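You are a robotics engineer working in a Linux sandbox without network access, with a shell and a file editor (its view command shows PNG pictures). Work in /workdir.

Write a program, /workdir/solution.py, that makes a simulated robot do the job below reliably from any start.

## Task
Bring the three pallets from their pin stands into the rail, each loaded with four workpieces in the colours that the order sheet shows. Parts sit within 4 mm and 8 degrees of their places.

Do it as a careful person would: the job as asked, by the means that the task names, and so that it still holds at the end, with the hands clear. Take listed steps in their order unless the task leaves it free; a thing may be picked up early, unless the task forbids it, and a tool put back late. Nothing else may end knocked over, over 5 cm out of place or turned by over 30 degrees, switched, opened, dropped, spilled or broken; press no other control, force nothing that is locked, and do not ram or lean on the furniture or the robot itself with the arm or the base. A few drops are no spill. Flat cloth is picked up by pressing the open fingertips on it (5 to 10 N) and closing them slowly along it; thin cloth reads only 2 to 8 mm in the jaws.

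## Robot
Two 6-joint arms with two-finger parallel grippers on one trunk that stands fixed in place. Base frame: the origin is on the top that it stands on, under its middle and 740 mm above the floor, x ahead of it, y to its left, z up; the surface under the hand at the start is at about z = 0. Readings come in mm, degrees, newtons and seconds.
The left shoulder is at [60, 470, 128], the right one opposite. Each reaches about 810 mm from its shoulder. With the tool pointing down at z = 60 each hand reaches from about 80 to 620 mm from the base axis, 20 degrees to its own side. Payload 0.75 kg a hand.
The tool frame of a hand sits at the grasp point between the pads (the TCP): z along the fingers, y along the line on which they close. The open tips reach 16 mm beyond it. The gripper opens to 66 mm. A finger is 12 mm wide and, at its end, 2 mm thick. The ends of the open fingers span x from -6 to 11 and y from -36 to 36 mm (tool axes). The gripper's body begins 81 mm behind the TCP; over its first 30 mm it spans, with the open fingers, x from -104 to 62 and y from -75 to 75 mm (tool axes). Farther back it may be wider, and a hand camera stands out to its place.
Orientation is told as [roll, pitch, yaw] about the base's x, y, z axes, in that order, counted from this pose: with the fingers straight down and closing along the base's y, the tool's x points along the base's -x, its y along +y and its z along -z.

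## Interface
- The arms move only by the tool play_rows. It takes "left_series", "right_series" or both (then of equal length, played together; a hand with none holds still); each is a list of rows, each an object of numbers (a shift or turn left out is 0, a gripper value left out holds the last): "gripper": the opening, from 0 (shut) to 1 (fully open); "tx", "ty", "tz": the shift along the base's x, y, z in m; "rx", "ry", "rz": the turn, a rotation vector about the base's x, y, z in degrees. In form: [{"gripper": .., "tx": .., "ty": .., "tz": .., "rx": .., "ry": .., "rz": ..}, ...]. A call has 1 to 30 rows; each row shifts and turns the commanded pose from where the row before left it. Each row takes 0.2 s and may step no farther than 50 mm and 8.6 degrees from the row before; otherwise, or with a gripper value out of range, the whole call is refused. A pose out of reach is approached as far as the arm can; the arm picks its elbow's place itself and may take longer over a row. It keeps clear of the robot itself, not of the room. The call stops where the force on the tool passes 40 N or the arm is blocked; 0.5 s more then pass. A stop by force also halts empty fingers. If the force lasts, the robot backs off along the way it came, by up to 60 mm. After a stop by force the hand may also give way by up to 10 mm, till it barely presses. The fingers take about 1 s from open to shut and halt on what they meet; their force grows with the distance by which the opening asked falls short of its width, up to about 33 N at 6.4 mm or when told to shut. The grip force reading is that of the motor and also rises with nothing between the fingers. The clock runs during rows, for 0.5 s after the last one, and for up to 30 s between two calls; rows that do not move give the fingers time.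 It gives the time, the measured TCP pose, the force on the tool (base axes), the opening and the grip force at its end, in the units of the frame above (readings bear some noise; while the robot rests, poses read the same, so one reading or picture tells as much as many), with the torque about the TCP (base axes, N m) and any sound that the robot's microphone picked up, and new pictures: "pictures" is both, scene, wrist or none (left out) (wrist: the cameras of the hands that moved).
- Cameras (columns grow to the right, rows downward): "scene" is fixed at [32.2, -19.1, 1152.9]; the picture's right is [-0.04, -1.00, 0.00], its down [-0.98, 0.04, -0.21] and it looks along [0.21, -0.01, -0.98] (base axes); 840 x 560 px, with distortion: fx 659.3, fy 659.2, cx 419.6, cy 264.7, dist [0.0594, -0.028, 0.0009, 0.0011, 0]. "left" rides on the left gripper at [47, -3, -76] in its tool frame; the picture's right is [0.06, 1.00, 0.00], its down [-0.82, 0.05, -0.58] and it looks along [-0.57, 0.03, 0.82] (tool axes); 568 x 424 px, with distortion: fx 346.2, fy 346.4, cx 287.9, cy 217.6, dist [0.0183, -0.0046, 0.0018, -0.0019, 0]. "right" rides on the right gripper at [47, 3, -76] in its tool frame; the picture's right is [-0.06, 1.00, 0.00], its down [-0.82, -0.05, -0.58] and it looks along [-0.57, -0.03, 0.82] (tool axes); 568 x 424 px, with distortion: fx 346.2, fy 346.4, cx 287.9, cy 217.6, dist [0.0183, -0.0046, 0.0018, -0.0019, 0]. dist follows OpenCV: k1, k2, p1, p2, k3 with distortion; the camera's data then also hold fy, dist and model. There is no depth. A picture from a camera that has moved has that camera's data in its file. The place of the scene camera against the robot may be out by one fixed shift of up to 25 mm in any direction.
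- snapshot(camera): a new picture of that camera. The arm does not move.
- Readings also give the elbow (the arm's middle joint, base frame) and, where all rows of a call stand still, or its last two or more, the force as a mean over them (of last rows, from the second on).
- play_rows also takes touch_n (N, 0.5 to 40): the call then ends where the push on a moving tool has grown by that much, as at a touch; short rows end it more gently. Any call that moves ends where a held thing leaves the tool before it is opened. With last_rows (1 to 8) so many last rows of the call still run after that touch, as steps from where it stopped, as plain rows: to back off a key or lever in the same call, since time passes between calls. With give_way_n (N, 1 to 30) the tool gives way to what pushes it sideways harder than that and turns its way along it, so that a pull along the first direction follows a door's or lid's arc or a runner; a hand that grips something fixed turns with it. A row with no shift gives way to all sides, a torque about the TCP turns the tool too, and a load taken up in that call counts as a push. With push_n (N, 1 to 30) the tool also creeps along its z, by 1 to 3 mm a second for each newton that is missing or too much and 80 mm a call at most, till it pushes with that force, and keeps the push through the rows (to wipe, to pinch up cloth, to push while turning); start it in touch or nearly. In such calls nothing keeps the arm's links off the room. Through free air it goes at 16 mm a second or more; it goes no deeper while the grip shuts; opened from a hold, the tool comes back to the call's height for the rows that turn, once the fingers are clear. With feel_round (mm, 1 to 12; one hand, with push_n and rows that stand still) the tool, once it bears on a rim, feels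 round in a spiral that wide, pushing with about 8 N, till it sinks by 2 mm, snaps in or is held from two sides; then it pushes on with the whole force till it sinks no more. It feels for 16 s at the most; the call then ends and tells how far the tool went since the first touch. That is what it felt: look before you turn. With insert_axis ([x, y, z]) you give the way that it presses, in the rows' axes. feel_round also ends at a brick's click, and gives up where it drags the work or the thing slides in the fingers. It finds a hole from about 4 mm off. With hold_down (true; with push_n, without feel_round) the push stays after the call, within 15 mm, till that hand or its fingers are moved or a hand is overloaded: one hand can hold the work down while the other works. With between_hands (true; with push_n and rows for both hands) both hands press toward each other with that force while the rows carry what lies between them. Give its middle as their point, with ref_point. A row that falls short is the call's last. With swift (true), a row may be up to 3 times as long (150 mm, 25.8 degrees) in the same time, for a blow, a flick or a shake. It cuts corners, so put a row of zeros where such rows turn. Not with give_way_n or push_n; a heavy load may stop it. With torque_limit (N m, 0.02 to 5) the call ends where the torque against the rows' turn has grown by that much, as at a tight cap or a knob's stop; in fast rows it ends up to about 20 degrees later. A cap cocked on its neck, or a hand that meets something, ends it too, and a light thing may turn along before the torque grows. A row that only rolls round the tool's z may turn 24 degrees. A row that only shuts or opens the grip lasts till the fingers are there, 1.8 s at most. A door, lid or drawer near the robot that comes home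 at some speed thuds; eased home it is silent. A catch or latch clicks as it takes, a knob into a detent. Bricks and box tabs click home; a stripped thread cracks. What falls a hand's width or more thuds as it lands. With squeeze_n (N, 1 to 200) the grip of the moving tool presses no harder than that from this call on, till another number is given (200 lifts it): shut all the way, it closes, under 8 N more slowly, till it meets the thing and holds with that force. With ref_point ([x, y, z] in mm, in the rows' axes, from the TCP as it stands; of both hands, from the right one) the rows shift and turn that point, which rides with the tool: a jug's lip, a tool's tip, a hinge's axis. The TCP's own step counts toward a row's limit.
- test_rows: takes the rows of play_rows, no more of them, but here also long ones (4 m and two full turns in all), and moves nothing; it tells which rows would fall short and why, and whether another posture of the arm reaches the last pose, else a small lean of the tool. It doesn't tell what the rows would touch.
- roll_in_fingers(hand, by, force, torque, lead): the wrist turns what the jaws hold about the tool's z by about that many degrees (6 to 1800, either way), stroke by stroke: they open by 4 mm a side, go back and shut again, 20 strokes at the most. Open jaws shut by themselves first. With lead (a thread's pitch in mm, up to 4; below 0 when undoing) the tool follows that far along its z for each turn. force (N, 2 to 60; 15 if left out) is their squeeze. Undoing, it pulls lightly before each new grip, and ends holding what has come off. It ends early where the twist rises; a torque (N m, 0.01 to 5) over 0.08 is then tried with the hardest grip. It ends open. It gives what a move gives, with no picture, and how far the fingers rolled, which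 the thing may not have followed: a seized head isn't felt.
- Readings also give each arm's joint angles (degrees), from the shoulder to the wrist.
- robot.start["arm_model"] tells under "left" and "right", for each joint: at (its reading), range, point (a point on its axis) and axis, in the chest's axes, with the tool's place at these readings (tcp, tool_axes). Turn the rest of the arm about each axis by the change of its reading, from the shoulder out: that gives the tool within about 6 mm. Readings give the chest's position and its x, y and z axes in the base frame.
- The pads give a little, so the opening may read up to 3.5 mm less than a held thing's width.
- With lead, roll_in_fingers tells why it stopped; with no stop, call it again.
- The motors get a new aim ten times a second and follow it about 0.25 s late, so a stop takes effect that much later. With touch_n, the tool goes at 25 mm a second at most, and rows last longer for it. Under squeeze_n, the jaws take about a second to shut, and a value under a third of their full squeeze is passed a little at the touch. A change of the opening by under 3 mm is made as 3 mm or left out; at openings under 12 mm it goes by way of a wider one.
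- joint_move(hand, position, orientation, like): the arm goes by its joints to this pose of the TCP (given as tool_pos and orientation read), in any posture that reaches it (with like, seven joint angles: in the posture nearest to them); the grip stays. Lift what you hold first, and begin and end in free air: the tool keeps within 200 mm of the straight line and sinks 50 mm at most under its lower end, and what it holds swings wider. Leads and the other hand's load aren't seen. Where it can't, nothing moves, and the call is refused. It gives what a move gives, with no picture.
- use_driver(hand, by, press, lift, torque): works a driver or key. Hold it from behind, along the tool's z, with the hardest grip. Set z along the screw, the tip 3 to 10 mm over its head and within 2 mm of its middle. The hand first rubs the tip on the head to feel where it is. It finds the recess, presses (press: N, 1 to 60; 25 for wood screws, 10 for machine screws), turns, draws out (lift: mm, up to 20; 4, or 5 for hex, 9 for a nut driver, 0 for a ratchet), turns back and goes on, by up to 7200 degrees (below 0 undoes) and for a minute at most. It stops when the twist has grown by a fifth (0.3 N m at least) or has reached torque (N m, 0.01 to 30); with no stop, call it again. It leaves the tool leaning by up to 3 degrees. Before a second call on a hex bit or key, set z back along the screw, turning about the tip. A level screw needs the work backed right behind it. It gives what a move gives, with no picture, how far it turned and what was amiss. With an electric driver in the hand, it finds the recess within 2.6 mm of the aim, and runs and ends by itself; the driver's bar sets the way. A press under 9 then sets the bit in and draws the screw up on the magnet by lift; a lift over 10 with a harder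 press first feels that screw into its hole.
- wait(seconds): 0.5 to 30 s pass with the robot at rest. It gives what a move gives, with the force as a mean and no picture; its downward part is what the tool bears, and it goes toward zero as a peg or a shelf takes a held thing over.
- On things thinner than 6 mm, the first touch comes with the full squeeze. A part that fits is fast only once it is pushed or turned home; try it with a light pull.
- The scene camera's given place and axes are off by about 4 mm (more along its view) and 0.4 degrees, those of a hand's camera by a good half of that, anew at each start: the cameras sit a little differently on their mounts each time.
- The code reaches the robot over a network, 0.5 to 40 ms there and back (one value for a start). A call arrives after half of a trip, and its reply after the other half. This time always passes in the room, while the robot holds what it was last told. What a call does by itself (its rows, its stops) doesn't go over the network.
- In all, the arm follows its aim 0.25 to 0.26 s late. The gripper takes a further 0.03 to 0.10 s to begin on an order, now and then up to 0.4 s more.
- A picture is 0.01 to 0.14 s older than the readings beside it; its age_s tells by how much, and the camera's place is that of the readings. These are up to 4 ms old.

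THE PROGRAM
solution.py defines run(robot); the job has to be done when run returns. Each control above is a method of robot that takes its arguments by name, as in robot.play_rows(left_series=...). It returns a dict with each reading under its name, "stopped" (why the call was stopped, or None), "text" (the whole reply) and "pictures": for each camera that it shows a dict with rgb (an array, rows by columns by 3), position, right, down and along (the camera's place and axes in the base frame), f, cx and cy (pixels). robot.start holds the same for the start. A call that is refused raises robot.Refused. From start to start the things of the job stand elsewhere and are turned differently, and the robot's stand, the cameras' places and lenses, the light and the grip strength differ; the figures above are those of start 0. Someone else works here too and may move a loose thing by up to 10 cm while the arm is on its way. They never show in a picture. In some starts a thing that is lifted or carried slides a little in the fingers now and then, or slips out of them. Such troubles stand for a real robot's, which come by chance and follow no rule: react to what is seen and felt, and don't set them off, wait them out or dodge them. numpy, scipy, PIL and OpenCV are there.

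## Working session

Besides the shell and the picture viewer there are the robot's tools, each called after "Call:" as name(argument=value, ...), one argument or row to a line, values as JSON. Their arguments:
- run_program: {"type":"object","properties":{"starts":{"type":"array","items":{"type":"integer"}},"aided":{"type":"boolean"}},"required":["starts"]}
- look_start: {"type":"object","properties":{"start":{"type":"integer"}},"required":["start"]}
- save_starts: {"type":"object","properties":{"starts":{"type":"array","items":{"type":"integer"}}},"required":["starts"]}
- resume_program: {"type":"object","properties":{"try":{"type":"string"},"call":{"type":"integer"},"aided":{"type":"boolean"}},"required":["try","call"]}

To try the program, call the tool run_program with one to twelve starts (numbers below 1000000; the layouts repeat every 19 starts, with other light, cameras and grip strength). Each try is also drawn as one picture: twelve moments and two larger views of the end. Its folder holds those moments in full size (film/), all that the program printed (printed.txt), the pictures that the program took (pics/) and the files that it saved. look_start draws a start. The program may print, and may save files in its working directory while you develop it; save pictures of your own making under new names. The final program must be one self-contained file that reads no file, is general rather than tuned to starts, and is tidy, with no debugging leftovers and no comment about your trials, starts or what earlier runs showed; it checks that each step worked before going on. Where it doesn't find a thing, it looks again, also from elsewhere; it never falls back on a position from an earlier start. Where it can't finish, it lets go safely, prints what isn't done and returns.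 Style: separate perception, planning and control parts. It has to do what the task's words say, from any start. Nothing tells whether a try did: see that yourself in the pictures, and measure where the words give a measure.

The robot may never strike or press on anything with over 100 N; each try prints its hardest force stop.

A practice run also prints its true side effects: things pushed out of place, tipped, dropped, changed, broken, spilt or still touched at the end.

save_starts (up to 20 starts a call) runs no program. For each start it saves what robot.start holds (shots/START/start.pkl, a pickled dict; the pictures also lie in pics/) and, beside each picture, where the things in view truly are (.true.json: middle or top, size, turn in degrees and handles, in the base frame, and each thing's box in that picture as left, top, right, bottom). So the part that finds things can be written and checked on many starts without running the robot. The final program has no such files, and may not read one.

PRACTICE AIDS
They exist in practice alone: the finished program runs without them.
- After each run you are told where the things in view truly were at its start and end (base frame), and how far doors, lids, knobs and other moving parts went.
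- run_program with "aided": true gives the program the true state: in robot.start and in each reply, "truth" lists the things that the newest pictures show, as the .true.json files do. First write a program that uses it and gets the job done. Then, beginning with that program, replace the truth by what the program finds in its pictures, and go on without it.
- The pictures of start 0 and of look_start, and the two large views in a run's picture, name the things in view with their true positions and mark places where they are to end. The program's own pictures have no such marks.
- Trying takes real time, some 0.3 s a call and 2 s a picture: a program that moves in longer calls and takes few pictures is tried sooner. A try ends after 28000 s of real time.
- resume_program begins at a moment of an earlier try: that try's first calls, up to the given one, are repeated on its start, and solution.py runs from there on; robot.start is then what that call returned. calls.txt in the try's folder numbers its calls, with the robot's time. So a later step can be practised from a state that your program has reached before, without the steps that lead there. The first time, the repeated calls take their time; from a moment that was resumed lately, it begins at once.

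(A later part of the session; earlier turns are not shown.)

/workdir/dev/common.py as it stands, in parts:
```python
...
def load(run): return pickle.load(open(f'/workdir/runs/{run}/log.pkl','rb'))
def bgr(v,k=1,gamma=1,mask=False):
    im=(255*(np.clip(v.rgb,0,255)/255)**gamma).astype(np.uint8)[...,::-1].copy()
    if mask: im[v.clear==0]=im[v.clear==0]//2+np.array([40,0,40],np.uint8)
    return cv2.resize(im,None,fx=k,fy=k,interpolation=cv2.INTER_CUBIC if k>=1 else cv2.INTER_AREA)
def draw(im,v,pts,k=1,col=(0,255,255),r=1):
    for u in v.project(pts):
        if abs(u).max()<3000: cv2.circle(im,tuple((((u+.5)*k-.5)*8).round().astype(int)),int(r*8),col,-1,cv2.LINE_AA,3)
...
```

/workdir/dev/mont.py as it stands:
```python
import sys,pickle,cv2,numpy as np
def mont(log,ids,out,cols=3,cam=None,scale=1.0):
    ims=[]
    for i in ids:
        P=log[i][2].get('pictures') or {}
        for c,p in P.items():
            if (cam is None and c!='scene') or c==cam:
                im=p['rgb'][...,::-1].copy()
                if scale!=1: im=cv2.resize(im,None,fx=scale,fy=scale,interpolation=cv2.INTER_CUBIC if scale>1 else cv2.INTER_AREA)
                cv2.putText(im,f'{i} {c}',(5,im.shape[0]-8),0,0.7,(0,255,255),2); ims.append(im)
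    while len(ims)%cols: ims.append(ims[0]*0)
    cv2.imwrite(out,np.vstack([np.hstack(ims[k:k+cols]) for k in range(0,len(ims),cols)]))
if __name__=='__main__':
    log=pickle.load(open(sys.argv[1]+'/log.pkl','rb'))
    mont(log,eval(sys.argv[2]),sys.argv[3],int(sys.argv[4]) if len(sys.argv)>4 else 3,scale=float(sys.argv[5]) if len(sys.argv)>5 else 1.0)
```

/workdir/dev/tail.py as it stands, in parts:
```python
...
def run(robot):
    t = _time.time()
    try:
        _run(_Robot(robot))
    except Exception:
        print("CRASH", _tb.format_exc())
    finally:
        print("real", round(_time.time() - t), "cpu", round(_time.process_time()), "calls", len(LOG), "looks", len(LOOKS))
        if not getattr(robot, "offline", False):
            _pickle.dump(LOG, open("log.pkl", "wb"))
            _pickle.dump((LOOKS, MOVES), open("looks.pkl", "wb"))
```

View /workdir/tmp/a.png

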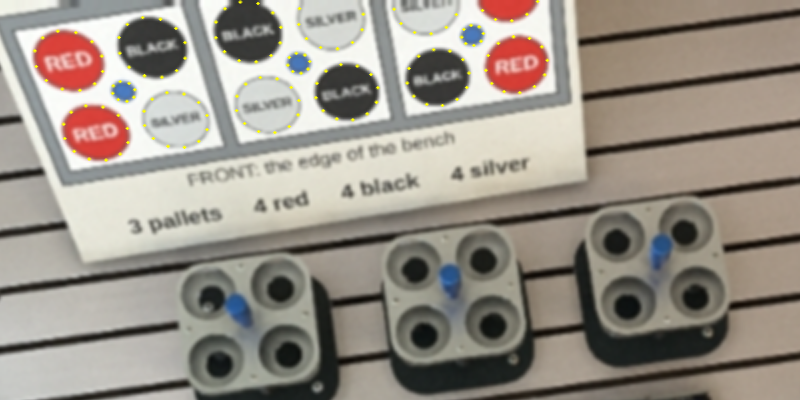

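Call:
run_program(
  starts=[0,14,6],
)

```text
start 0: the program ran to its end; ended at 164 s after 95 calls; force stops 0; side effects: none; picture: runs/006_start0/film.png
truly, at the start (base frame, mm): practice pallet middle [410.0, 235.0, 82.0], turned -90.0 degrees; practice pallet middle [410.0, 75.0, 82.0], turned -90.0 degrees; practice pallet middle [410.0, -85.0, 82.0], turned -90.0 degrees; tall red workpiece middle [329.0, 421.0, 19.0], turned 79.0 degrees; tall silver workpiece middle [274.0, 504.0, 19.0], turned 79.0 degrees; tall red workpiece middle [315.0, 353.0, 19.0], turned 79.0 degrees; tall black workpiece middle [246.0, 366.0, 19.0], turned 79.0 degrees; tall silver workpiece middle [342.0, 490.0, 19.0], turned 79.0 degrees; tall black workpiece middle [411.0, -295.0, 19.0], turned 73.0 degrees; tall black workpiece middle [260.0, 435.0, 19.0], turned 79.0 degrees; tall silver workpiece middle [364.0, -207.0, 19.0], turned 73.0 degrees; tall black workpiece middle [391.0, -362.0, 19.0], turned 73.0 degrees; tall red workpiece middle [324.0, -341.0, 19.0], turned 73.0 degrees; tall silver workpiece middle [431.0, -228.0, 19.0], turned 73.0 degrees; tall red workpiece middle [344.0, -274.0, 19.0], turned 73.0 degrees; green centre cap middle [435.0, -705.0, 8.0], turned -90.0 degrees
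truly, at the end (base frame, mm): practice pallet middle [260.0, 198.0, 31.0], turned -90.0 degrees; practice pallet middle [144.0, 33.0, 28.0], turned -88.0 degrees; practice pallet middle [410.0, -85.0, 82.0], turned -90.0 degrees; tall red workpiece middle [329.0, 421.0, 19.0], turned 79.0 degrees; tall silver workpiece middle [274.0, 504.0, 19.0], turned 79.0 degrees; tall red workpiece middle [315.0, 353.0, 19.0], turned 79.0 degrees; tall black workpiece middle [246.0, 366.0, 19.0], turned 79.0 degrees; tall silver workpiece middle [342.0, 490.0, 19.0], turned 79.0 degrees; tall black workpiece middle [411.0, -295.0, 19.0], turned 73.0 degrees; tall black workpiece middle [260.0, 435.0, 19.0], turned 79.0 degrees; tall silver workpiece middle [364.0, -207.0, 19.0], turned 73.0 degrees; tall black workpiece middle [391.0, -362.0, 19.0], turned 73.0 degrees; tall red workpiece middle [324.0, -341.0, 19.0], turned 73.0 degrees; tall silver workpiece middle [431.0, -228.0, 19.0], turned 73.0 degrees; tall red workpiece middle [344.0, -274.0, 19.0], turned 73.0 degrees; blue supply tray middle [294.0, 428.0, 7.0], turned -101.0 degrees
vel l [ 137.8   40.0  120.3] left [ 0.1  0.1 -0.0] rot 0.2 gap 15.3 
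[82 t140]   look hover left cpu 0.1
[82 t140]    held_thing hover [12.9 -0.2 63.9] yaw 0.5 tilt 179.2 sup 0.15 seen 0.52 cpu 0.3
Taking a fresh look: the pallet is not seen in the fingers
[83 t142]    mv travel l [ 137.8   40.0  120.3] left [-0.2 -0.2  0.5] rot 0.1 gap 15.3 
[84 t143]    cal look True [-0.2  0.0 -0.2] [-0.0  0.0  0.0] /10
[84 t143]   look hover left cpu 0.1
[84 t143]    held_thing hover [ 13.3   0.1  58.6] yaw 0.6 tilt 179.3 sup 0.18 seen 0.51 cpu 0.3
Taking a fresh look: the pallet is not seen in the fingers
[85 t145]    mv drop_gently l [ 137.9   40.1  113.8] left [ 0.2 -0.2  0.1] rot 0.2 gap 15.3 F [0.0, -2.0, 1.3]
[86 t146]    mv drop_gently l [ 137.7   40.3  107.7] left [-0.4 -0.1 -0.5] rot 0.0 gap 15.3 F [0.8, -1.5, 1.8]
[87 t147]    mv drop_gently l [ 138.1   40.4  102.2] left [ 0.3  0.0 -1.1] rot 0.1 gap 15.3 F [1.2, -0.7, 1.5]
[88 t149]    mv drop_gently l [ 137.8   40.4   97.3] left [ 0.1 -0.1 -0.8] rot 0.1 gap 15.3 F [0.3, -1.1, 1.6]
[89 t150]    mv drop_gently l [ 137.7   40.4   92.0] left [ 0.1 -0.4 -0.3] rot 0.1 gap 15.3 F [0.1, -0.9, 2.0]
[90 t152]    mv drop_gently l [ 137.6   40.8   86.3] left [ 0.1 -0.4  0.2] rot 0.0 gap 15.3 F [0.9, -0.6, 2.1]
[91 t153]    mv drop_gently l [ 137.5   41.2   80.1] left [-0.0 -0.5 -0.5] rot 0.0 gap 15.3 F [0.7, -1.8, 1.5]
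[92 t154]    mv drop_gently l [ 137.5   41.7   74.6] left [-0.1  1.0 -3.9] rot 0.4 gap 15.3 F [0.4, -1.4, 5.4]
[93 t156]    grip 26 26.2
[94 t158]    mv travel l [ 138.0   40.1  112.1] left [ 0.0  0.2 -0.4] rot 0.4 gap 26.2 
[95 t164]    mv travel l [ 300.0  560.0  230.0] left [-2.1  0.8 -3.7] rot 2.1 gap 65.9 
Not done: pallet in the middle bay.
Not done: pallet in the right bay.
Not done: red in the back left pocket of the left bay.
Not done: black in the back right pocket of the left bay.
Not done: red in the front left pocket of the left bay.
Not done: silver in the front right pocket of the left bay.
Not done: black in the back left pocket of the middle bay.
Not done: silver in the back right pocket of the middle bay.
Not done: silver in the front left pocket of the middle bay.
Not done: black in the front right pocket of the middle bay.
Not done: silver in the back left pocket of the right bay.
Not done: red in the back right pocket of the right bay.
Not done: black in the front left pocket of the right bay.
Not done: red in the front right pocket of the right bay.
real 266 cpu 22 calls 96 looks 30

start 14: the program ran to its end; ended at 38 s after 11 calls; force stops 0; side effects: none; picture: runs/006_start14/film.png
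truly, at the start (base frame, mm): practice pallet middle [410.0, 235.0, 82.0], turned -90.0 degrees; practice pallet middle [410.0, 75.0, 82.0], turned -90.0 degrees; practice pallet middle [410.0, -85.0, 82.0], turned -90.0 degrees; tall red workpiece middle [312.0, 436.0, 19.0], turned 54.0 degrees; tall silver workpiece middle [297.0, 534.0, 19.0], turned 54.0 degrees; tall red workpiece middle [271.0, 380.0, 19.0], turned 54.0 degrees; tall black workpiece middle [214.0, 421.0, 19.0], turned 54.0 degrees; tall silver workpiece middle [354.0, 492.0, 19.0], turned 54.0 degrees; tall black workpiece middle [311.0, -342.0, 19.0], turned 66.0 degrees; tall black workpiece middle [256.0, 477.0, 19.0], turned 54.0 degrees; tall silver workpiece middle [276.0, -250.0, 19.0], turned 66.0 degrees; tall black workpiece middle [283.0, -406.0, 19.0], turned 66.0 degrees; tall red workpiece middle [219.0, -377.0, 19.0], turned 66.0 degrees; tall silver workpiece middle [340.0, -278.0, 19.0], turned 66.0 degrees; tall red workpiece middle [247.0, -314.0, 19.0], turned 66.0 degrees; blue supply tray middle [284.0, 457.0, 7.0], turned -126.0 degrees
truly, at the end (base frame, mm): practice pallet middle [410.0, 235.0, 82.0], turned -90.0 degrees; practice pallet middle [410.0, 75.0, 82.0], turned -90.0 degrees; practice pallet middle [410.0, -85.0, 82.0], turned -90.0 degrees; tall red workpiece middle [312.0, 436.0, 19.0], turned 54.0 degrees; tall silver workpiece middle [297.0, 534.0, 19.0], turned 54.0 degrees; tall silver workpiece middle [354.0, 492.0, 19.0], turned 54.0 degrees; tall black workpiece middle [311.0, -342.0, 19.0], turned 66.0 degrees; tall black workpiece middle [256.0, 477.0, 19.0], turned 54.0 degrees; tall silver workpiece middle [276.0, -250.0, 19.0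], turned 66.0 degrees; tall black workpiece middle [283.0, -406.0, 19.0], turned 66.0 degrees; tall red workpiece middle [219.0, -377.0, 19.0], turned 66.0 degrees; tall silver workpiece middle [340.0, -278.0, 19.0], turned 66.0 degrees; tall red workpiece middle [247.0, -314.0, 19.0], turned 66.0 degrees; order sheet middle [604.0, 165.0, 133.0], turned -88.0 degrees; planet gear middle [285.0, -735.0, 9.0], turned -90.0 degrees; thumb nut middle [370.0, -735.0, 7.0], turned -90.0 degrees
   18.3] yaw 0 tilt 0 shade 0.21
      loose silver [ 361.0  488.2   18.2] yaw 0 tilt 0 shade 1.20
      loose red [ 254.1 -318.3   19.5] yaw -0 tilt 1 shade 0.73
      loose black [ 289.8 -411.1   18.2] yaw -0 tilt 1 shade 0.17
      loose black [ 318.3 -347.0   18.4] yaw -0 tilt 1 shade 0.16
      loose silver [ 346.9 -282.7   18.9] yaw -0 tilt 1 shade 0.89
      loose silver [ 282.9 -253.9   19.1] yaw -0 tilt 1 shade 0.83
[4 t17]    mv travel l [ 215.0  193.0  188.0] left [-0.3 -1.9  3.7] rot 1.6 gap 65.9 
[5 t18]   look take_bearings left cpu 0.0
[5 t18]    bay [ 267.2  208.8    3.1] expected [ 270.0  193.0    3.0]
[5 t18]    cal take_bearings True [ 9.1 -9.0 -1.1] [ 22.0 -27.0  21.0] /10
[6 t25]    mv travel l [ 240.0  253.0  163.0] left [ 0.9  0.2 -2.5] rot 0.3 gap 65.9 
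[7 t26]    cal look True [ 2.2 -0.5 -1.5] [ 1.0  0.0  1.0] /10
[7 t26]   look take_bearings left cpu 0.1
[8 t32]    mv travel l [ 240.0  333.0  163.0] left [-0.5 -0.6 -1.1] rot 1.2 gap 65.9 
[9 t32]    cal look True [ 0.1  0.2  0.1] [-2.0 -2.0  1.0] /10
[9 t32]   look take_bearings left cpu 0.1
[10 t37]    mv travel l [ 443.8   27.7  259.7] left [-0.5  3.0 14.6] rot 1.5 gap 65.9 
[11 t38]    cal look True [-0.5 -0.8  0.1] [-1.0 -0.0 -2.0] /10
[11 t38]   look read_sheet left cpu 0.1
CRASH Traceback (most recent call last):
  File "solution.py", line 1765, in run
    _run(_Robot(robot))
    ~~~~^^^^^^^^^^^^^^^
  File "solution.py", line 1678, in run
    Job(robot).run()
    ~~~~~~~~~~~~~~^^
  File "solution.py", line 1381, in run
    if self.work():
       ~~~~~~~~~^^
  File "solution.py", line 1393, in work
    self.read_sheet()
    ~~~~~~~~~~~~~~~^^
  File "solution.py", line 1448, in read_sheet
    self.note_order(view, fit.pose)
    ~~~~~~~~~~~~~~~^^^^^^^^^^^^^^^^
  File "solution.py", line 1434, in note_order
    self.bench.wanted.update({Place(*pocket): colour for pocket, colour in read_order(view, sheet).items()})
                                                                           ~~~~~~~~~~^^^^^^^^^^^^^
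  File "solution.py", line 742, in read_order
    colours = view.colours(points[view.sees(points)])
  File "solution.py", line 282, in colours
    return self.read(self.rgb, self.project(points))
           ~~~~~~~~~^^^^^^^^^^^^^^^^^^^^^^^^^^^^^^^^
  File "solution.py", line 274, in read
    table = np.clip(pixels, -9, 9999).astype(np.float32).reshape(len(pixels), -1, 2)
ValueError: cannot reshape array of size 0 into shape (0,newaxis,2)

real 132 cpu 13 calls 12 looks 5

start 6: the program ran to its end; ended at 170 s after 96 calls; force stops 0; side effects: none; picture: runs/006_start6/film.png
truly, at the start (base frame, mm): practice pallet middle [410.0, 185.0, 82.0], turned -90.0 degrees; practice pallet middle [410.0, 25.0, 82.0], turned -90.0 degrees; practice pallet middle [532.0, -276.0, 28.0], turned -150.0 degrees; tall red workpiece middle [373.0, 416.0, 19.0], turned 69.0 degrees; tall silver workpiece middle [333.0, 506.0, 19.0], turned 69.0 degrees; tall red workpiece middle [348.0, 351.0, 19.0], turned 69.0 degrees; tall black workpiece middle [283.0, 376.0, 19.0], turned 69.0 degrees; tall silver workpiece middle [398.0, 482.0, 19.0], turned 69.0 degrees; tall black workpiece middle [311.0, -340.0, 19.0], turned 98.0 degrees; tall black workpiece middle [308.0, 441.0, 19.0], turned 69.0 degrees; tall silver workpiece middle [233.0, -280.0, 19.0], turned 98.0 degrees; tall black workpiece middle [320.0, -409.0, 19.0], turned 98.0 degrees; tall red workpiece middle [251.0, -418.0, 19.0], turned 98.0 degrees; tall silver workpiece middle [302.0, -270.0, 19.0], turned 98.0 degrees; tall red workpiece middle [242.0, -349.0, 19.0], turned 98.0 degrees; green centre cap middle [435.0, -755.0, 8.0], turned -90.0 degrees
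truly, at the end (base frame, mm): practice pallet middle [260.0, 147.0, 31.0], turned -90.0 degrees; practice pallet middle [145.0, 62.0, 28.0], turned -94.0 degrees; practice pallet middle [532.0, -276.0, 28.0], turned -150.0 degrees; tall red workpiece middle [373.0, 416.0, 19.0], turned 69.0 degrees; tall silver workpiece middle [333.0, 506.0, 19.0], turned 69.0 degrees; tall red workpiece middle [348.0, 351.0, 19.0], turned 69.0 degrees; tall black workpiece middle [283.0, 376.0, 19.0], turned 69.0 degrees; tall silver workpiece middle [398.0, 482.0, 19.0], turned 69.0 degrees; tall black workpiece middle [311.0, -340.0, 19.0], turned 98.0 degrees; tall black workpiece middle [308.0, 441.0, 19.0], turned 69.0 degrees; tall silver workpiece middle [233.0, -280.0, 19.0], turned 98.0 degrees; tall black workpiece middle [320.0, -409.0, 19.0], turned 98.0 degrees; tall red workpiece middle [251.0, -418.0, 19.0], turned 98.0 degrees; tall silver workpiece middle [302.0, -270.0, 19.0], turned 98.0 degrees; tall red workpiece middle [242.0, -349.0, 19.0], turned 98.0 degrees; blue supply tray middle [341.0, 429.0, 7.0], turned -111.0 degrees
et is not seen in the fingers
[83 t148]    mv travel l [ 130.1   70.0  118.7] left [ 0.0 -0.3 -0.1] rot 0.2 gap 15.1 
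[84 t149]    cal look True [-0.2  0.0  0.4] [-0.0 -0.0 -0.0] /10
[84 t149]   look hover left cpu 0.1
[84 t149]    held_thing hover [ 6.4 -0.2 48.4] yaw -0.1 tilt 173.2 sup 0.15 seen 0.42 cpu 0.2
Taking a fresh look: the pallet is not seen in the fingers
[85 t151]    mv travel l [ 130.1   70.0  118.7] left [ 0.9 -0.2  1.2] rot 0.4 gap 15.1 
[86 t152]    cal look True [-0.3  0.0  0.4] [ 0.0 -0.0 -0.0] /10
[86 t152]   look hover left cpu 0.1
[86 t152]    held_thing hover [ 6.9 -0.0 48.3] yaw 0.5 tilt 171.9 sup 0.16 seen 0.41 cpu 0.2
Taking a fresh look: the pallet is not seen in the fingers
[87 t153]    mv drop_gently l [ 129.2   70.1  111.6] left [ 0.0 -0.3  1.3] rot 0.2 gap 15.1 F [0.7, 0.7, -0.6]
[88 t154]    mv drop_gently l [ 129.2   70.4  104.3] left [ 0.1 -0.4 -0.7] rot 0.2 gap 15.1 F [0.4, -0.9, 1.1]
[89 t156]    mv drop_gently l [ 129.1   70.8   98.9] left [-0.1 -0.2  0.3] rot 0.1 gap 15.1 F [0.9, -0.6, 1.5]
[90 t157]    mv drop_gently l [ 129.1   71.0   92.7] left [ 0.0 -0.5  0.3] rot 0.0 gap 15.1 F [0.7, -1.2, 1.5]
[91 t158]    mv drop_gently l [ 129.1   71.6   86.4] left [ 0.0 -0.6  0.1] rot 0.0 gap 15.1 F [0.1, 0.8, 1.5]
[92 t160]    mv drop_gently l [ 129.0   72.2   80.3] left [-0.2 -0.3 -0.4] rot 0.0 gap 15.1 F [1.0, -0.3, 1.6]
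[93 t161]    mv drop_gently l [ 129.2   72.6   74.7] left [-0.7  0.5 -4.0] rot 0.5 gap 15.1 F [0.8, -0.8, 5.1]
[94 t162]    grip 26 26.2
[95 t164]    mv travel l [ 129.5   72.7  112.7] left [ 0.2  0.5 -2.8] rot 0.4 gap 26.2 
[96 t170]    mv travel l [ 300.0  560.0  230.0] left [-2.6  1.0 -0.6] rot 2.5 gap 66.0 
Not done: pallet in the middle bay.
Not done: pallet in the right bay.
Not done: red in the back left pocket of the left bay.
Not done: black in the back right pocket of the left bay.
Not done: red in the front left pocket of the left bay.
Not done: silver in the front right pocket of the left bay.
Not done: black in the back left pocket of the middle bay.
Not done: silver in the back right pocket of the middle bay.
Not done: silver in the front left pocket of the middle bay.
Not done: black in the front right pocket of the middle bay.
Not done: silver in the back left pocket of the right bay.
Not done: red in the back right pocket of the right bay.
Not done: black in the front left pocket of the right bay.
Not done: red in the front right pocket of the right bay.
real 271 cpu 24 calls 97 looks 30
```

```bash
cd /workdir; sed -n 18,125p runs/006_start0/printed.txt | cut -c1-170; cat > dev/lk.py <<'E'
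"""lk.py RUN 'ids' [cols] [scale]: montage of logged pictures"""
import sys,pickle; sys.path.insert(0,'/workdir/dev')
from mont import mont
log=pickle.load(open(f'/workdir/runs/{sys.argv[1]}/log.pkl','rb'))
mont(log,eval(sys.argv[2]),'/workdir/tmp/a.png',int(sys.argv[3]) if len(sys.argv)>3 else 3,scale=float(sys.argv[4]) if len(sys.argv)>4 else .8)
E
```

```text
      loose red [ 351.2 -269.6   19.7] yaw -0 tilt 1 shade 0.64
[3 t5] MOVE left pallet [ 417.1  239.3   54.0] -> the left bay
[4 t17]    mv travel l [ 217.0  203.0  188.0] left [-0.6 -3.4  2.0] rot 1.6 gap 65.9 
[5 t18]   look take_bearings left cpu 0.0
[5 t18]    bay [ 267.9  197.5    3.1] expected [ 272.0  203.0    3.0]
[5 t18]    cal take_bearings True [ 4.4  3.1  2.0] [-13.0  -6.0  -7.0] /10
[6 t26]    mv travel l [ 242.0  263.0  163.0] left [ 1.0  2.0 -4.6] rot 0.3 gap 65.9 
[7 t26]    cal look True [ 0.2 -0.1 -0.8] [ 1.0 -0.0  1.0] /10
[7 t26]   look take_bearings left cpu 0.1
[8 t32]    mv travel l [ 242.0  343.0  163.0] left [ 0.2 -1.5 -0.6] rot 1.5 gap 65.9 
[9 t33]    cal look True [-0.5  0.7  0.5] [ 0.0 -1.0  0.0] /10
[9 t33]   look take_bearings left cpu 0.1
[10 t37]    mv travel l [ 227.0  203.0  153.0] left [ 1.2  1.1  5.8] rot 1.6 gap 65.9 
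[11 t37]    cal look True [-0.1 -0.0  0.3] [-0.0  1.0  0.0] /10
[11 t37]   look sight_bay left cpu 0.1
[11 t37]    bay [ 268.3  203.1    3.2] expected [ 272.0  203.0    3.0]
[11 t37]    cal sight_bay True [ 0.0 -0.1  0.0] [ 0.0  0.0  0.0] /10
[12 t40]    mv travel l [ 375.4  239.2  170.0] left [-0.6 -0.0  2.0] rot 0.6 gap 65.9 
[13 t41]    cal look True [ 0.1  0.1 -0.4] [ 2.0 -0.0 -0.0] /10
[13 t41]   look examine left cpu 0.1
[13 t41]    settle_pallet locate_pallet [ 417.3  239.8   54.8] yaw 0.0 tilt 0.2 sup 0.78 seen 1.00 cpu 0.1
[13 t41]   miss inf pallet [ 417.3  239.8   54.8]
[14 t43]    mv pick l [ 420.4  240.0  145.8] left [-1.7 -0.2  0.3] rot 0.2 gap 34.0 
[15 t45]    mv pick l [ 420.4  240.0  133.8] left [-0.5 -2.3  0.6] rot 0.5 gap 34.0 
[16 t46]    mv settle l [ 420.4  240.0  133.8] left [ 0.8  0.0  1.6] rot 0.2 gap 34.0 
[17 t48]    mv pick l [ 420.4  240.0  105.8] left [ 0.5  0.6 -0.7] rot 0.2 gap 34.0 F [1.1, -1.3, 3.0]
[18 t49]    grip 0 15.1
[19 t50]    mv travel l [ 420.1  239.6  121.5] left [ 1.3 -0.7  4.2] rot 0.5 gap 15.1 
[20 t53]    mv travel l [ 271.0  203.0  121.2] left [-0.4 -0.1 -2.9] rot 0.4 gap 15.1 
[21 t54]   look hover left cpu 0.0
[21 t54]    held_thing hover [  2.0   0.4  51.4] yaw -0.0 tilt 179.8 sup 0.75 seen 0.46 cpu 0.2
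[22 t56]    mv lower l [ 270.5  202.6   93.3] left [ 0.6 -0.3 -0.6] rot 0.3 gap 15.1 
[23 t57]    mv lower l [ 270.5  202.6   86.3] left [ 0.1  0.1  0.5] rot 0.3 gap 15.1 
[24 t59]    mv lower l [ 270.5  202.6   80.3] left [ 0.4  0.0 -0.2] rot 0.4 gap 15.1 
[25 t60]    mv lower l [ 270.5  202.6   71.7] left [ 0.5 -0.2 -0.1] rot 0.4 gap 15.1 F [-1.1, -0.2, 1.3]
[26 t62]    mv lower l [ 270.5  202.6   66.1] left [ 0.2 -1.2 -0.1] rot 0.3 gap 15.1 F [-0.6, -0.4, 1.5]
[27 t63]    mv lower l [ 270.5  202.6   60.5] left [-0.1  0.1  0.0] rot 0.4 gap 15.1 F [0.1, -1.5, 1.5]
[28 t64]    mv lower l [ 270.5  202.6   54.8] left [ 0.1 -0.0 -0.2] rot 0.3 gap 15.1 F [0.1, -2.2, 1.3]
[29 t66]    grip 26 26.0
[30 t67]    mv travel l [ 270.5  202.7   86.6] left [-0.4  1.2 -2.2] rot 0.3 gap 26.0 
[31 t69]    mv travel l [ 226.3  203.0  119.0] left [-0.2 -0.6 -1.0] rot 0.3 gap 65.9 
[32 t70]    cal look True [-0.1  0.0  0.4] [ 1.0  1.0 -0.0] /10
[32 t70]   look examine left cpu 0.1
[32 t70]    settle_pallet locate_pallet [ 267.9  202.8    2.9] yaw 0.1 tilt 0.2 sup 0.78 seen 1.00 cpu 0.1
[32 t70]   miss 0.48 pallet [ 267.9  202.8    2.9]
[32 t70] MOVE left pallet [ 417.4   79.5   53.7] -> the middle bay
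[33 t72]    mv travel l [ 223.3   79.0  153.0] left [ 0.1  0.6  2.5] rot 0.5 gap 65.9 
[34 t73]    cal look True [-0.2  0.0  0.0] [-1.0  0.0  1.0] /10
[34 t73]   look sight_bay left cpu 0.1
[34 t73]    bay [ 268.3   80.2    3.1] expected [ 268.3   79.0    3.0]
[34 t73]    cal sight_bay True [ 0.0 -1.2  0.0] [ 0.0  0.0  0.0] /10
[35 t76]    mv travel l [ 375.4   79.5  169.7] left [-0.4  0.8  2.7] rot 0.3 gap 65.9 
[36 t76]   look examine left cpu 0.1
[36 t76]    settle_pallet locate_pallet [ 417.4   79.4   54.5] yaw -0.0 tilt 0.2 sup 0.76 seen 1.00 cpu 0.1
[36 t76]   miss inf pallet [ 417.4   79.4   54.5]
[37 t79]    mv pick l [ 420.5   79.4  145.5] left [-0.4 -0.6  0.2] rot 0.5 gap 34.0 
[38 t80]    mv pick l [ 420.5   79.4  133.5] left [-1.6 -1.4  2.0] rot 0.2 gap 34.0 
[39 t82]    mv settle l [ 420.5   79.4  133.5] left [ 0.6  0.4 -2.3] rot 0.3 gap 34.0 
[40 t83]    mv settle l [ 420.5   79.4  133.5] left [-0.3 -0.3 -0.8] rot 0.2 gap 34.0 
[41 t85]    mv pick l [ 420.5   79.4  105.5] left [ 0.2  1.0 -0.2] rot 0.2 gap 34.0 F [1.6, -2.4, 2.8]
[42 t86]    grip 0 15.1
[43 t87]    mv travel l [ 420.4   78.7  120.5] left [ 1.2 -0.2  4.1] rot 0.6 gap 15.1 
[44 t90]    mv travel l [ 271.1   79.6  120.3] left [ 0.5  1.1  0.2] rot 0.5 gap 15.3 
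[45 t91]   look hover left cpu 0.1
[45 t91]    held_thing hover [ 4.5 -0.0 49.6] yaw 0.6 tilt 178.5 sup 0.23 seen 0.45 cpu 0.3
Taking a fresh look: the pallet is not seen in the fingers
[46 t93]    mv travel l [ 137.8   40.0  120.3] left [ 0.5 -0.4 -1.9] rot 0.2 gap 15.3 
[47 t94]   look hover left cpu 0.1
[47 t94]    held_thing hover [12.1 -0.4 68.4] yaw 0.5 tilt 178.7 sup 0.19 seen 0.52 cpu 0.3
Taking a fresh look: the pallet is not seen in the fingers
[48 t96]    mv travel l [ 137.8   40.0  120.3] left [-0.4 -0.2 -0.0] rot 0.2 gap 15.3 
[49 t97]    cal look False [  5.2  -2.1 -19.7] [-0.0 -0.0  0.0] /10
[49 t97]   look hover left cpu 0.1
[49 t97]    held_thing hover [ 12.7   0.1  66.1] yaw 1.3 tilt 179.0 sup 0.19 seen 0.52 cpu 0.2
Taking a fresh look: the pallet is not seen in the fingers
[50 t99]    mv travel l [ 137.8   40.0  120.3] left [ 0.2 -0.3  0.6] rot 0.2 gap 15.3 
[51 t99]   look hover left cpu 0.1
[51 t99]    held_thing hover [17.9 -0.5 54.6] yaw 0.6 tilt 177.2 sup 0.22 seen 0.49 cpu 0.3
Taking a fresh look: the pallet is not seen in the fingers
[52 t101]    mv travel l [ 137.8   40.0  120.3] left [-0.3  1.0 -0.8] rot 0.2 gap 15.3 
[53 t102]   look hover left cpu 0.1
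[53 t102]    held_thing hover [11.2 -0.2 66.3] yaw 0.4 tilt 179.1 sup 0.19 seen 0.53 cpu 0.2
Taking a fresh look: the pallet is not seen in the fingers
[54 t104]    mv travel l [ 137.8   40.0  120.3] left [-0.3  1.0 -0.9] rot 0.2 gap 15.3 
[55 t105]   look hover left cpu 0.1
[55 t105]    held_thing hover [14.5 -0.8 62.9] yaw -0.2 tilt 178.1 sup 0.15 seen 0.52 cpu 0.3
Taking a fresh look: the pallet is not seen in the fingers
[56 t107]    mv travel l [ 137.8   40.0  120.3] left [ 0.1 -0.4  0.7] rot 0.1 gap 15.3 
[57 t107]   look hover left cpu 0.1
[57 t107]    held_thing hover [ 13.4   0.0  65.1] yaw 0.7 tilt 178.8 sup 0.18 seen 0.52 cpu 0.2
Taking a fresh look: the pallet is not seen in the fingers
[58 t109]    mv travel l [ 137.8   40.0  120.3] left [ 0.1 -1.5  0.6] rot 0.2 gap 15.3 
[59 t110]   look hover left cpu 0.1
[59 t110]    held_thing hover [13.1 -0.2 63.6] yaw 0.9 tilt 179.3 sup 0.19 seen 0.51 cpu 0.2
Taking a fresh look: the pallet is not seen in the fingers
[60 t112]    mv travel l [ 137.8   40.0  120.3] left [ 0.3  0.5  0.1] rot 0.1 gap 15.3 
[61 t113]   look hover left cpu 0.1
[61 t113]    held_thing hover [ 13.6   0.4  62.9] yaw 2.3 tilt 179.8 sup 0.21 seen 0.51 cpu 0.2
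Taking a fresh look: the pallet is not seen in the fingers
[62 t115]    mv travel l [ 137.8   40.0  120.3] left [ 0.4  0.4 -0.0] rot 0.1 gap 15.3 
[63 t115]   look hover left cpu 0.1
[63 t115]    held_thing hover [ 12.8   0.3  64.2] yaw 1.6 tilt 179.7 sup 0.18 seen 0.52 cpu 0.2
Taking a fresh look: the pallet is not seen in the fingers
[64 t117]    mv travel l [ 137.8   40.0  120.3] left [ 0.4  0.1 -0.0] rot 0.1 gap 15.3 
[65 t118]   look hover left cpu 0.1
[65 t118]    held_thing hover [13.1 -0.7 65.1] yaw -0.4 tilt 178.5 sup 0.19 seen 0.52 cpu 0.2
Taking a fresh look: the pallet is not seen in the fingers
[66 t120]    mv travel l [ 137.8   40.0  120.3] left [-1.2 -0.6 -0.0] rot 0.2 gap 15.3 
```

```bash
cd /workdir; python dev/lk.py 006_start0 "(13,21,32,36,45,47)"; cp tmp/a.png tmp/b.png; grep -n "held_thing\|grip\|miss\|settle_p" runs/006_start6/printed.txt | head -14; python dev/lk.py 006_start6 "[i for i,(n,k,o) in enumerate(log) if o.get('pictures') and 11<i<50][:9]"
```

```text
38:[13 t43]    settle_pallet locate_pallet [ 413.4  194.1   55.2] yaw -0.1 tilt 0.3 sup 0.71 seen 1.00 cpu 0.1
39:[13 t43]   miss inf pallet [ 413.4  194.1   55.2]
44:[18 t51]    grip 0 15.1
48:[21 t56]    held_thing hover [  2.7   0.2  51.6] yaw 0.0 tilt 179.9 sup 0.70 seen 0.44 cpu 0.2
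56:[29 t67]    grip 26 26.2
60:[32 t71]    settle_pallet locate_pallet [ 263.1  157.8    3.3] yaw -0.0 tilt 0.0 sup 0.72 seen 1.00 cpu 0.1
61:[32 t71]   miss 0.94 pallet [ 263.1  157.8    3.3]
71:[36 t79]    settle_pallet locate_pallet [ 413.8   33.5   54.8] yaw -0.1 tilt 0.1 sup 0.75 seen 0.90 cpu 0.1
72:[36 t79]   miss inf pallet [ 413.8   33.5   54.8]
79:[44 t97]    grip 0 15.1
83:[47 t101]    held_thing hover [18.1 -0.1 63.3] yaw 0.6 tilt 159.9 sup 0.24 seen 0.49 cpu 0.2
88:[49 t105]    held_thing hover [ 25.2   0.3  44.6] yaw 0.8 tilt 161.8 sup 0.17 seen 0.44 cpu 0.2
93:[51 t107]    held_thing hover [24.9 -0.5 49.0] yaw 0.5 tilt 160.7 sup 0.21 seen 0.45 cpu 0.2
99:[54 t111]    held_thing hover [ 6.5 -0.1 48.2] yaw -0.1 tilt 172.6 sup 0.14 seen 0.41 cpu 0.3Traceback (most recent call last):
  File "/workdir/dev/lk.py", line 4, in <module>
    log=pickle.load(open(f'/workdir/runs/{sys.argv[1]}/log.pkl','rb'))
                    ~~~~^^^^^^^^^^^^^^^^^^^^^^^^^^^^^^^^^^^^^^^^^^^^^
FileNotFoundError: [Errno 2] No such file or directory: '/workdir/runs/006_start0/log.pkl'
Traceback (most recent call last):
  File "/workdir/dev/lk.py", line 4, in <module>
    log=pickle.load(open(f'/workdir/runs/{sys.argv[1]}/log.pkl','rb'))
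                    ~~~~^^^^^^^^^^^^^^^^^^^^^^^^^^^^^^^^^^^^^^^^^^^^^
FileNotFoundError: [Errno 2] No such file or directory: '/workdir/runs/006_start6/log.pkl'
```

View /workdir/tmp/b.png

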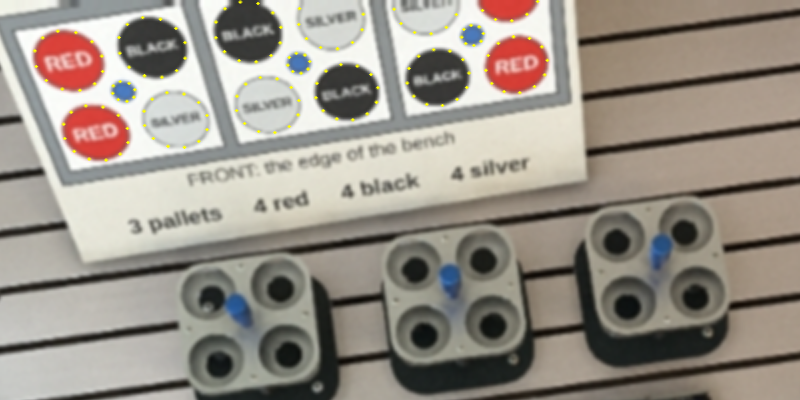

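View /workdir/tmp/a.png

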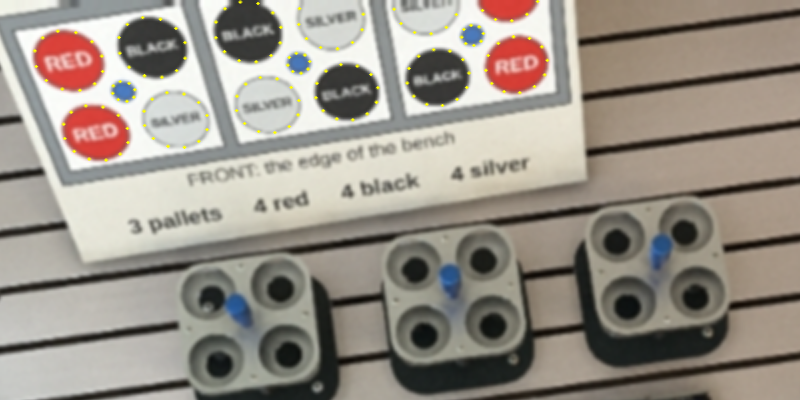

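```bash
cd /workdir; ls -la runs/006_start0 runs/006_start14 runs/004_start0; ls runs/006_start0/pics | tr '\n' ' '; find / -name "log.pkl" -mmin -60 2>/dev/null; tail -3 runs/006_start0/printed.txt; head -20 runs/006_start0/calls.txt | cut -c1-200
```

```text
runs/004_start0:
total 49580
drwxr-xr-x  4 agent agent     4096 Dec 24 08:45 .
drwxr-xr-x 10 agent agent     4096 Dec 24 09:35 ..
-rw-r--r--  1 agent agent     6924 Jan  1  1970 calls.txt
drwxr-xr-x  2 agent agent     4096 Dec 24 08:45 film
-rw-r--r--  1 agent agent  1408246 Jan  1  1970 film.png
-rw-r--r--  1 agent agent 49271396 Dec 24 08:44 log.pkl
drwxr-xr-x  2 agent agent     4096 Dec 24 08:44 pics
-rw-r--r--  1 agent agent    46622 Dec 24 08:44 printed.txt
-rw-r--r--  1 agent agent     7676 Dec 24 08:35 solution.py

runs/006_start0:
total 1460
drwxr-xr-x  4 agent agent    4096 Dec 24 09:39 .
drwxr-xr-x 10 agent agent    4096 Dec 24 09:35 ..
-rw-r--r--  1 agent agent    1931 Jan  1  1970 calls.txt
drwxr-xr-x  2 agent agent    4096 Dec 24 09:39 film
-rw-r--r--  1 agent agent 1373872 Jan  1  1970 film.png
drwxr-xr-x  2 agent agent    4096 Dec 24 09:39 pics
-rw-r--r--  1 agent agent   13409 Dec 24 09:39 printed.txt
-rw-r--r--  1 agent agent   80885 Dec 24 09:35 solution.py

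runs/006_start14:
total 1456
drwxr-xr-x  4 agent agent    4096 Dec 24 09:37 .
drwxr-xr-x 10 agent agent    4096 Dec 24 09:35 ..
-rw-r--r--  1 agent agent     207 Jan  1  1970 calls.txt
drwxr-xr-x  2 agent agent    4096 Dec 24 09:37 film
-rw-r--r--  1 agent agent 1383213 Jan  1  1970 film.png
drwxr-xr-x  2 agent agent    4096 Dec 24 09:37 pics
-rw-r--r--  1 agent agent    3294 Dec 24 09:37 printed.txt
-rw-r--r--  1 agent agent   80885 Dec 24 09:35 solution.py
000_left.json 000_left.png 000_right.json 000_right.png 000_scene.json 000_scene.png 003_scene.json 003_scene.png 006_left.json 006_left.png 009_left.json 009_left.png 012_left.json 012_left.png 014_left.json 014_left.png 017_left.json 017_left.png 027_left.json 027_left.png 041_left.json 041_left.png 044_left.json 044_left.png 046_left.json 046_left.png 058_left.json 058_left.png 060_left.json 060_left.png 063_left.json 063_left.png 065_left.json 065_left.png 068_left.json 068_left.png 070_left.json 070_left.png 072_left.json 072_left.png 075_left.json 075_left.png 077_left.json 077_left.png 080_left.json 080_left.png 082_left.json 082_left.png 084_left.json 084_left.png 087_left.json 087_left.png 089_left.json 089_left.png 091_left.json 091_left.png 094_left.json 094_left.png 096_left.json 096_left.png 098_left.json 098_left.png 102_left.json 102_left.png 104_left.json 104_left.png /workdir/runs/005_start1/log.pkl
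/workdir/runs/005_start5/log.pkl
/workdir/runs/004_start0/log.pkl
Not done: black in the front left pocket of the right bay.
Not done: red in the front right pocket of the right bay.
real 266 cpu 22 calls 96 looks 30
1 2.6 s play_rows
2 4.8 s play_rows
3 4.8 s snapshot
4 17.4 s play_rows
5 18.1 s play_rows
6 25.5 s play_rows
7 26.2 s play_rows
8 32.1 s play_rows
9 32.9 s play_rows
10 36.6 s play_rows
11 37.3 s play_rows
12 40.1 s play_rows
13 40.8 s play_rows
14 43.0 s play_rows
15 44.7 s play_rows
16 45.9 s play_rows
17 47.6 s play_rows
18 49.2 s play_rows
19 50.4 s play_rows
20 52.9 s play_rows
```

```bash
cd /workdir; sed -i 's/if not getattr(robot, "offline", False):/if getattr(robot, "offline", False) is not True:/' dev/tail.py; ls runs/006_start6/pics | grep png | tr '\n' ' '; python - <<'E'
import cv2,numpy as np,glob
def L(r,n): 
    im=cv2.imread(f'/workdir/runs/{r}/pics/{n:03d}_left.png'); cv2.putText(im,f'{r} {n}',(5,415),0,.7,(0,255,255),2); return cv2.resize(im,None,fx=.85,fy=.85,interpolation=cv2.INTER_AREA)
f=sorted(glob.glob('/workdir/runs/006_start6/pics/*left.png')); n6=[int(x.split('/')[-1][:3]) for x in f]
ims=[L('006_start0',n) for n in(27,46,58)]+[L('006_start0',60)]+[L('006_start6',n6[k]) for k in(9,10)]
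cv2.imwrite('/workdir/tmp/a.png',np.vstack([np.hstack(ims[:3]),np.hstack(ims[3:])]))
E
```

```text
000_left.png 000_right.png 000_scene.png 003_scene.png 006_left.png 009_left.png 012_left.png 014_left.png 017_left.png 027_left.png 041_left.png 043_left.png 046_left.png 061_left.png 064_left.png 066_left.png 070_left.png 072_left.png 074_left.png 077_left.png 079_left.png 082_left.png 084_left.png 086_left.png 089_left.png 091_left.png 093_left.png 096_left.png 098_left.png 100_left.png 103_left.png 105_left.png 107_left.png 
```

View /workdir/tmp/a.png

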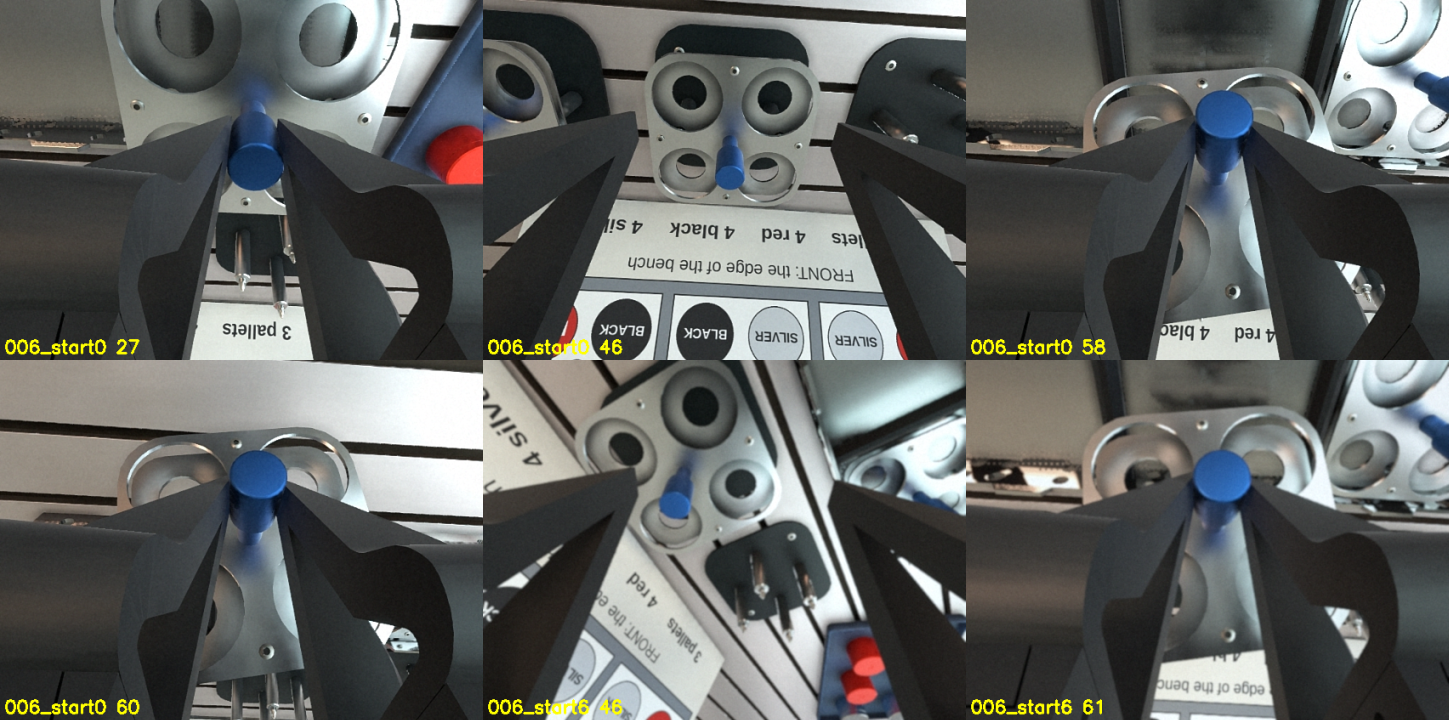

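```bash
cd /workdir/dev; sed -n 62,84p ../runs/006_start6/printed.txt | cut -c1-150; python - <<'E'
from common import *
V=pickle.load(open('../tmp/views4.pkl','rb')); v=V[115][0]
im=bgr(v,3,.8)
for dx,dy in((36,0),(-36,0),(0,36),(0,-36)):
    for z,c in((54,(0,255,0)),(60,(0,255,255)),(66,(0,0,255))): draw(im,v,np.array([[410+dx,235+dy,z]]),3,c,2)
a=im[780:1272,700:1300]
b=cv2.imread(sorted(glob.glob('/workdir/runs/006_start14/pics/*left.png'))[-1]); b=cv2.resize(b,None,fx=492/424,fy=492/424)
cv2.imwrite('../tmp/a.png',np.hstack([a,b[:492]]))
E
```

```text
[32 t71] MOVE left pallet [ 413.2   34.1   53.6] -> the middle bay
[33 t73]    mv travel l [ 219.0   34.0  153.0] left [-0.5  1.8  4.8] rot 0.6 gap 66.0 
[34 t74]    cal look True [-0.4  0.1  0.5] [-1.0 -1.0  0.0] /10
[34 t74]   look sight_bay left cpu 0.1
[34 t74]    bay [ 263.7   34.6    3.1] expected [ 264.0   34.0    3.0]
[34 t74]    cal sight_bay True [ 0.0 -0.6  0.0] [ 0.0  0.0  0.0] /10
[35 t79]    mv travel l [ 374.4   24.3  169.6] left [-3.4  0.1  0.4] rot 1.3 gap 66.0 
[36 t79]    cal look True [-0.5  0.5 -1.4] [ 0.0 -1.0  3.0] /10
[36 t79]   look examine left cpu 0.1
[36 t79]    settle_pallet locate_pallet [ 413.8   33.5   54.8] yaw -0.1 tilt 0.1 sup 0.75 seen 0.90 cpu 0.1
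[36 t79]   miss inf pallet [ 413.8   33.5   54.8]
[38 t89]    mv pick l [ 409.9   33.5  145.8] left [ 4.1 -4.2  4.8] rot 1.0 gap 34.1 
[39 t90]    mv pick l [ 411.5   33.5  133.9] left [ 1.8  0.3 -2.9] rot 0.5 gap 34.1 
[40 t91]    mv settle l [ 411.5   33.5  133.9] left [-1.1 -0.7 -1.2] rot 0.1 gap 34.1 
[41 t92]    mv settle l [ 411.5   33.5  133.9] left [-1.6  0.1 -0.5] rot 0.2 gap 34.1 
[42 t94]    mv settle l [ 411.5   33.5  133.9] left [ 0.9  0.8  1.5] rot 0.1 gap 34.1 
[43 t95]    mv pick l [ 415.4   33.5  106.2] left [ 1.0  0.8 -0.2] rot 0.4 gap 34.1 F [0.4, -1.0, 2.5]
[44 t97]    grip 0 15.1
[45 t98]    mv travel l [ 413.8   34.0  118.8] left [ 1.1 -0.9  4.8] rot 0.7 gap 15.1 
[46 t100]    mv travel l [ 263.8   34.3  118.7] left [ 0.7  0.3 -2.1] rot 0.3 gap 15.1 
[47 t101]   look hover left cpu 0.0
[47 t101]    held_thing hover [18.1 -0.1 63.3] yaw 0.6 tilt 159.9 sup 0.24 seen 0.49 cpu 0.2
Taking a fresh look: the pallet is not seen in the fingers
```

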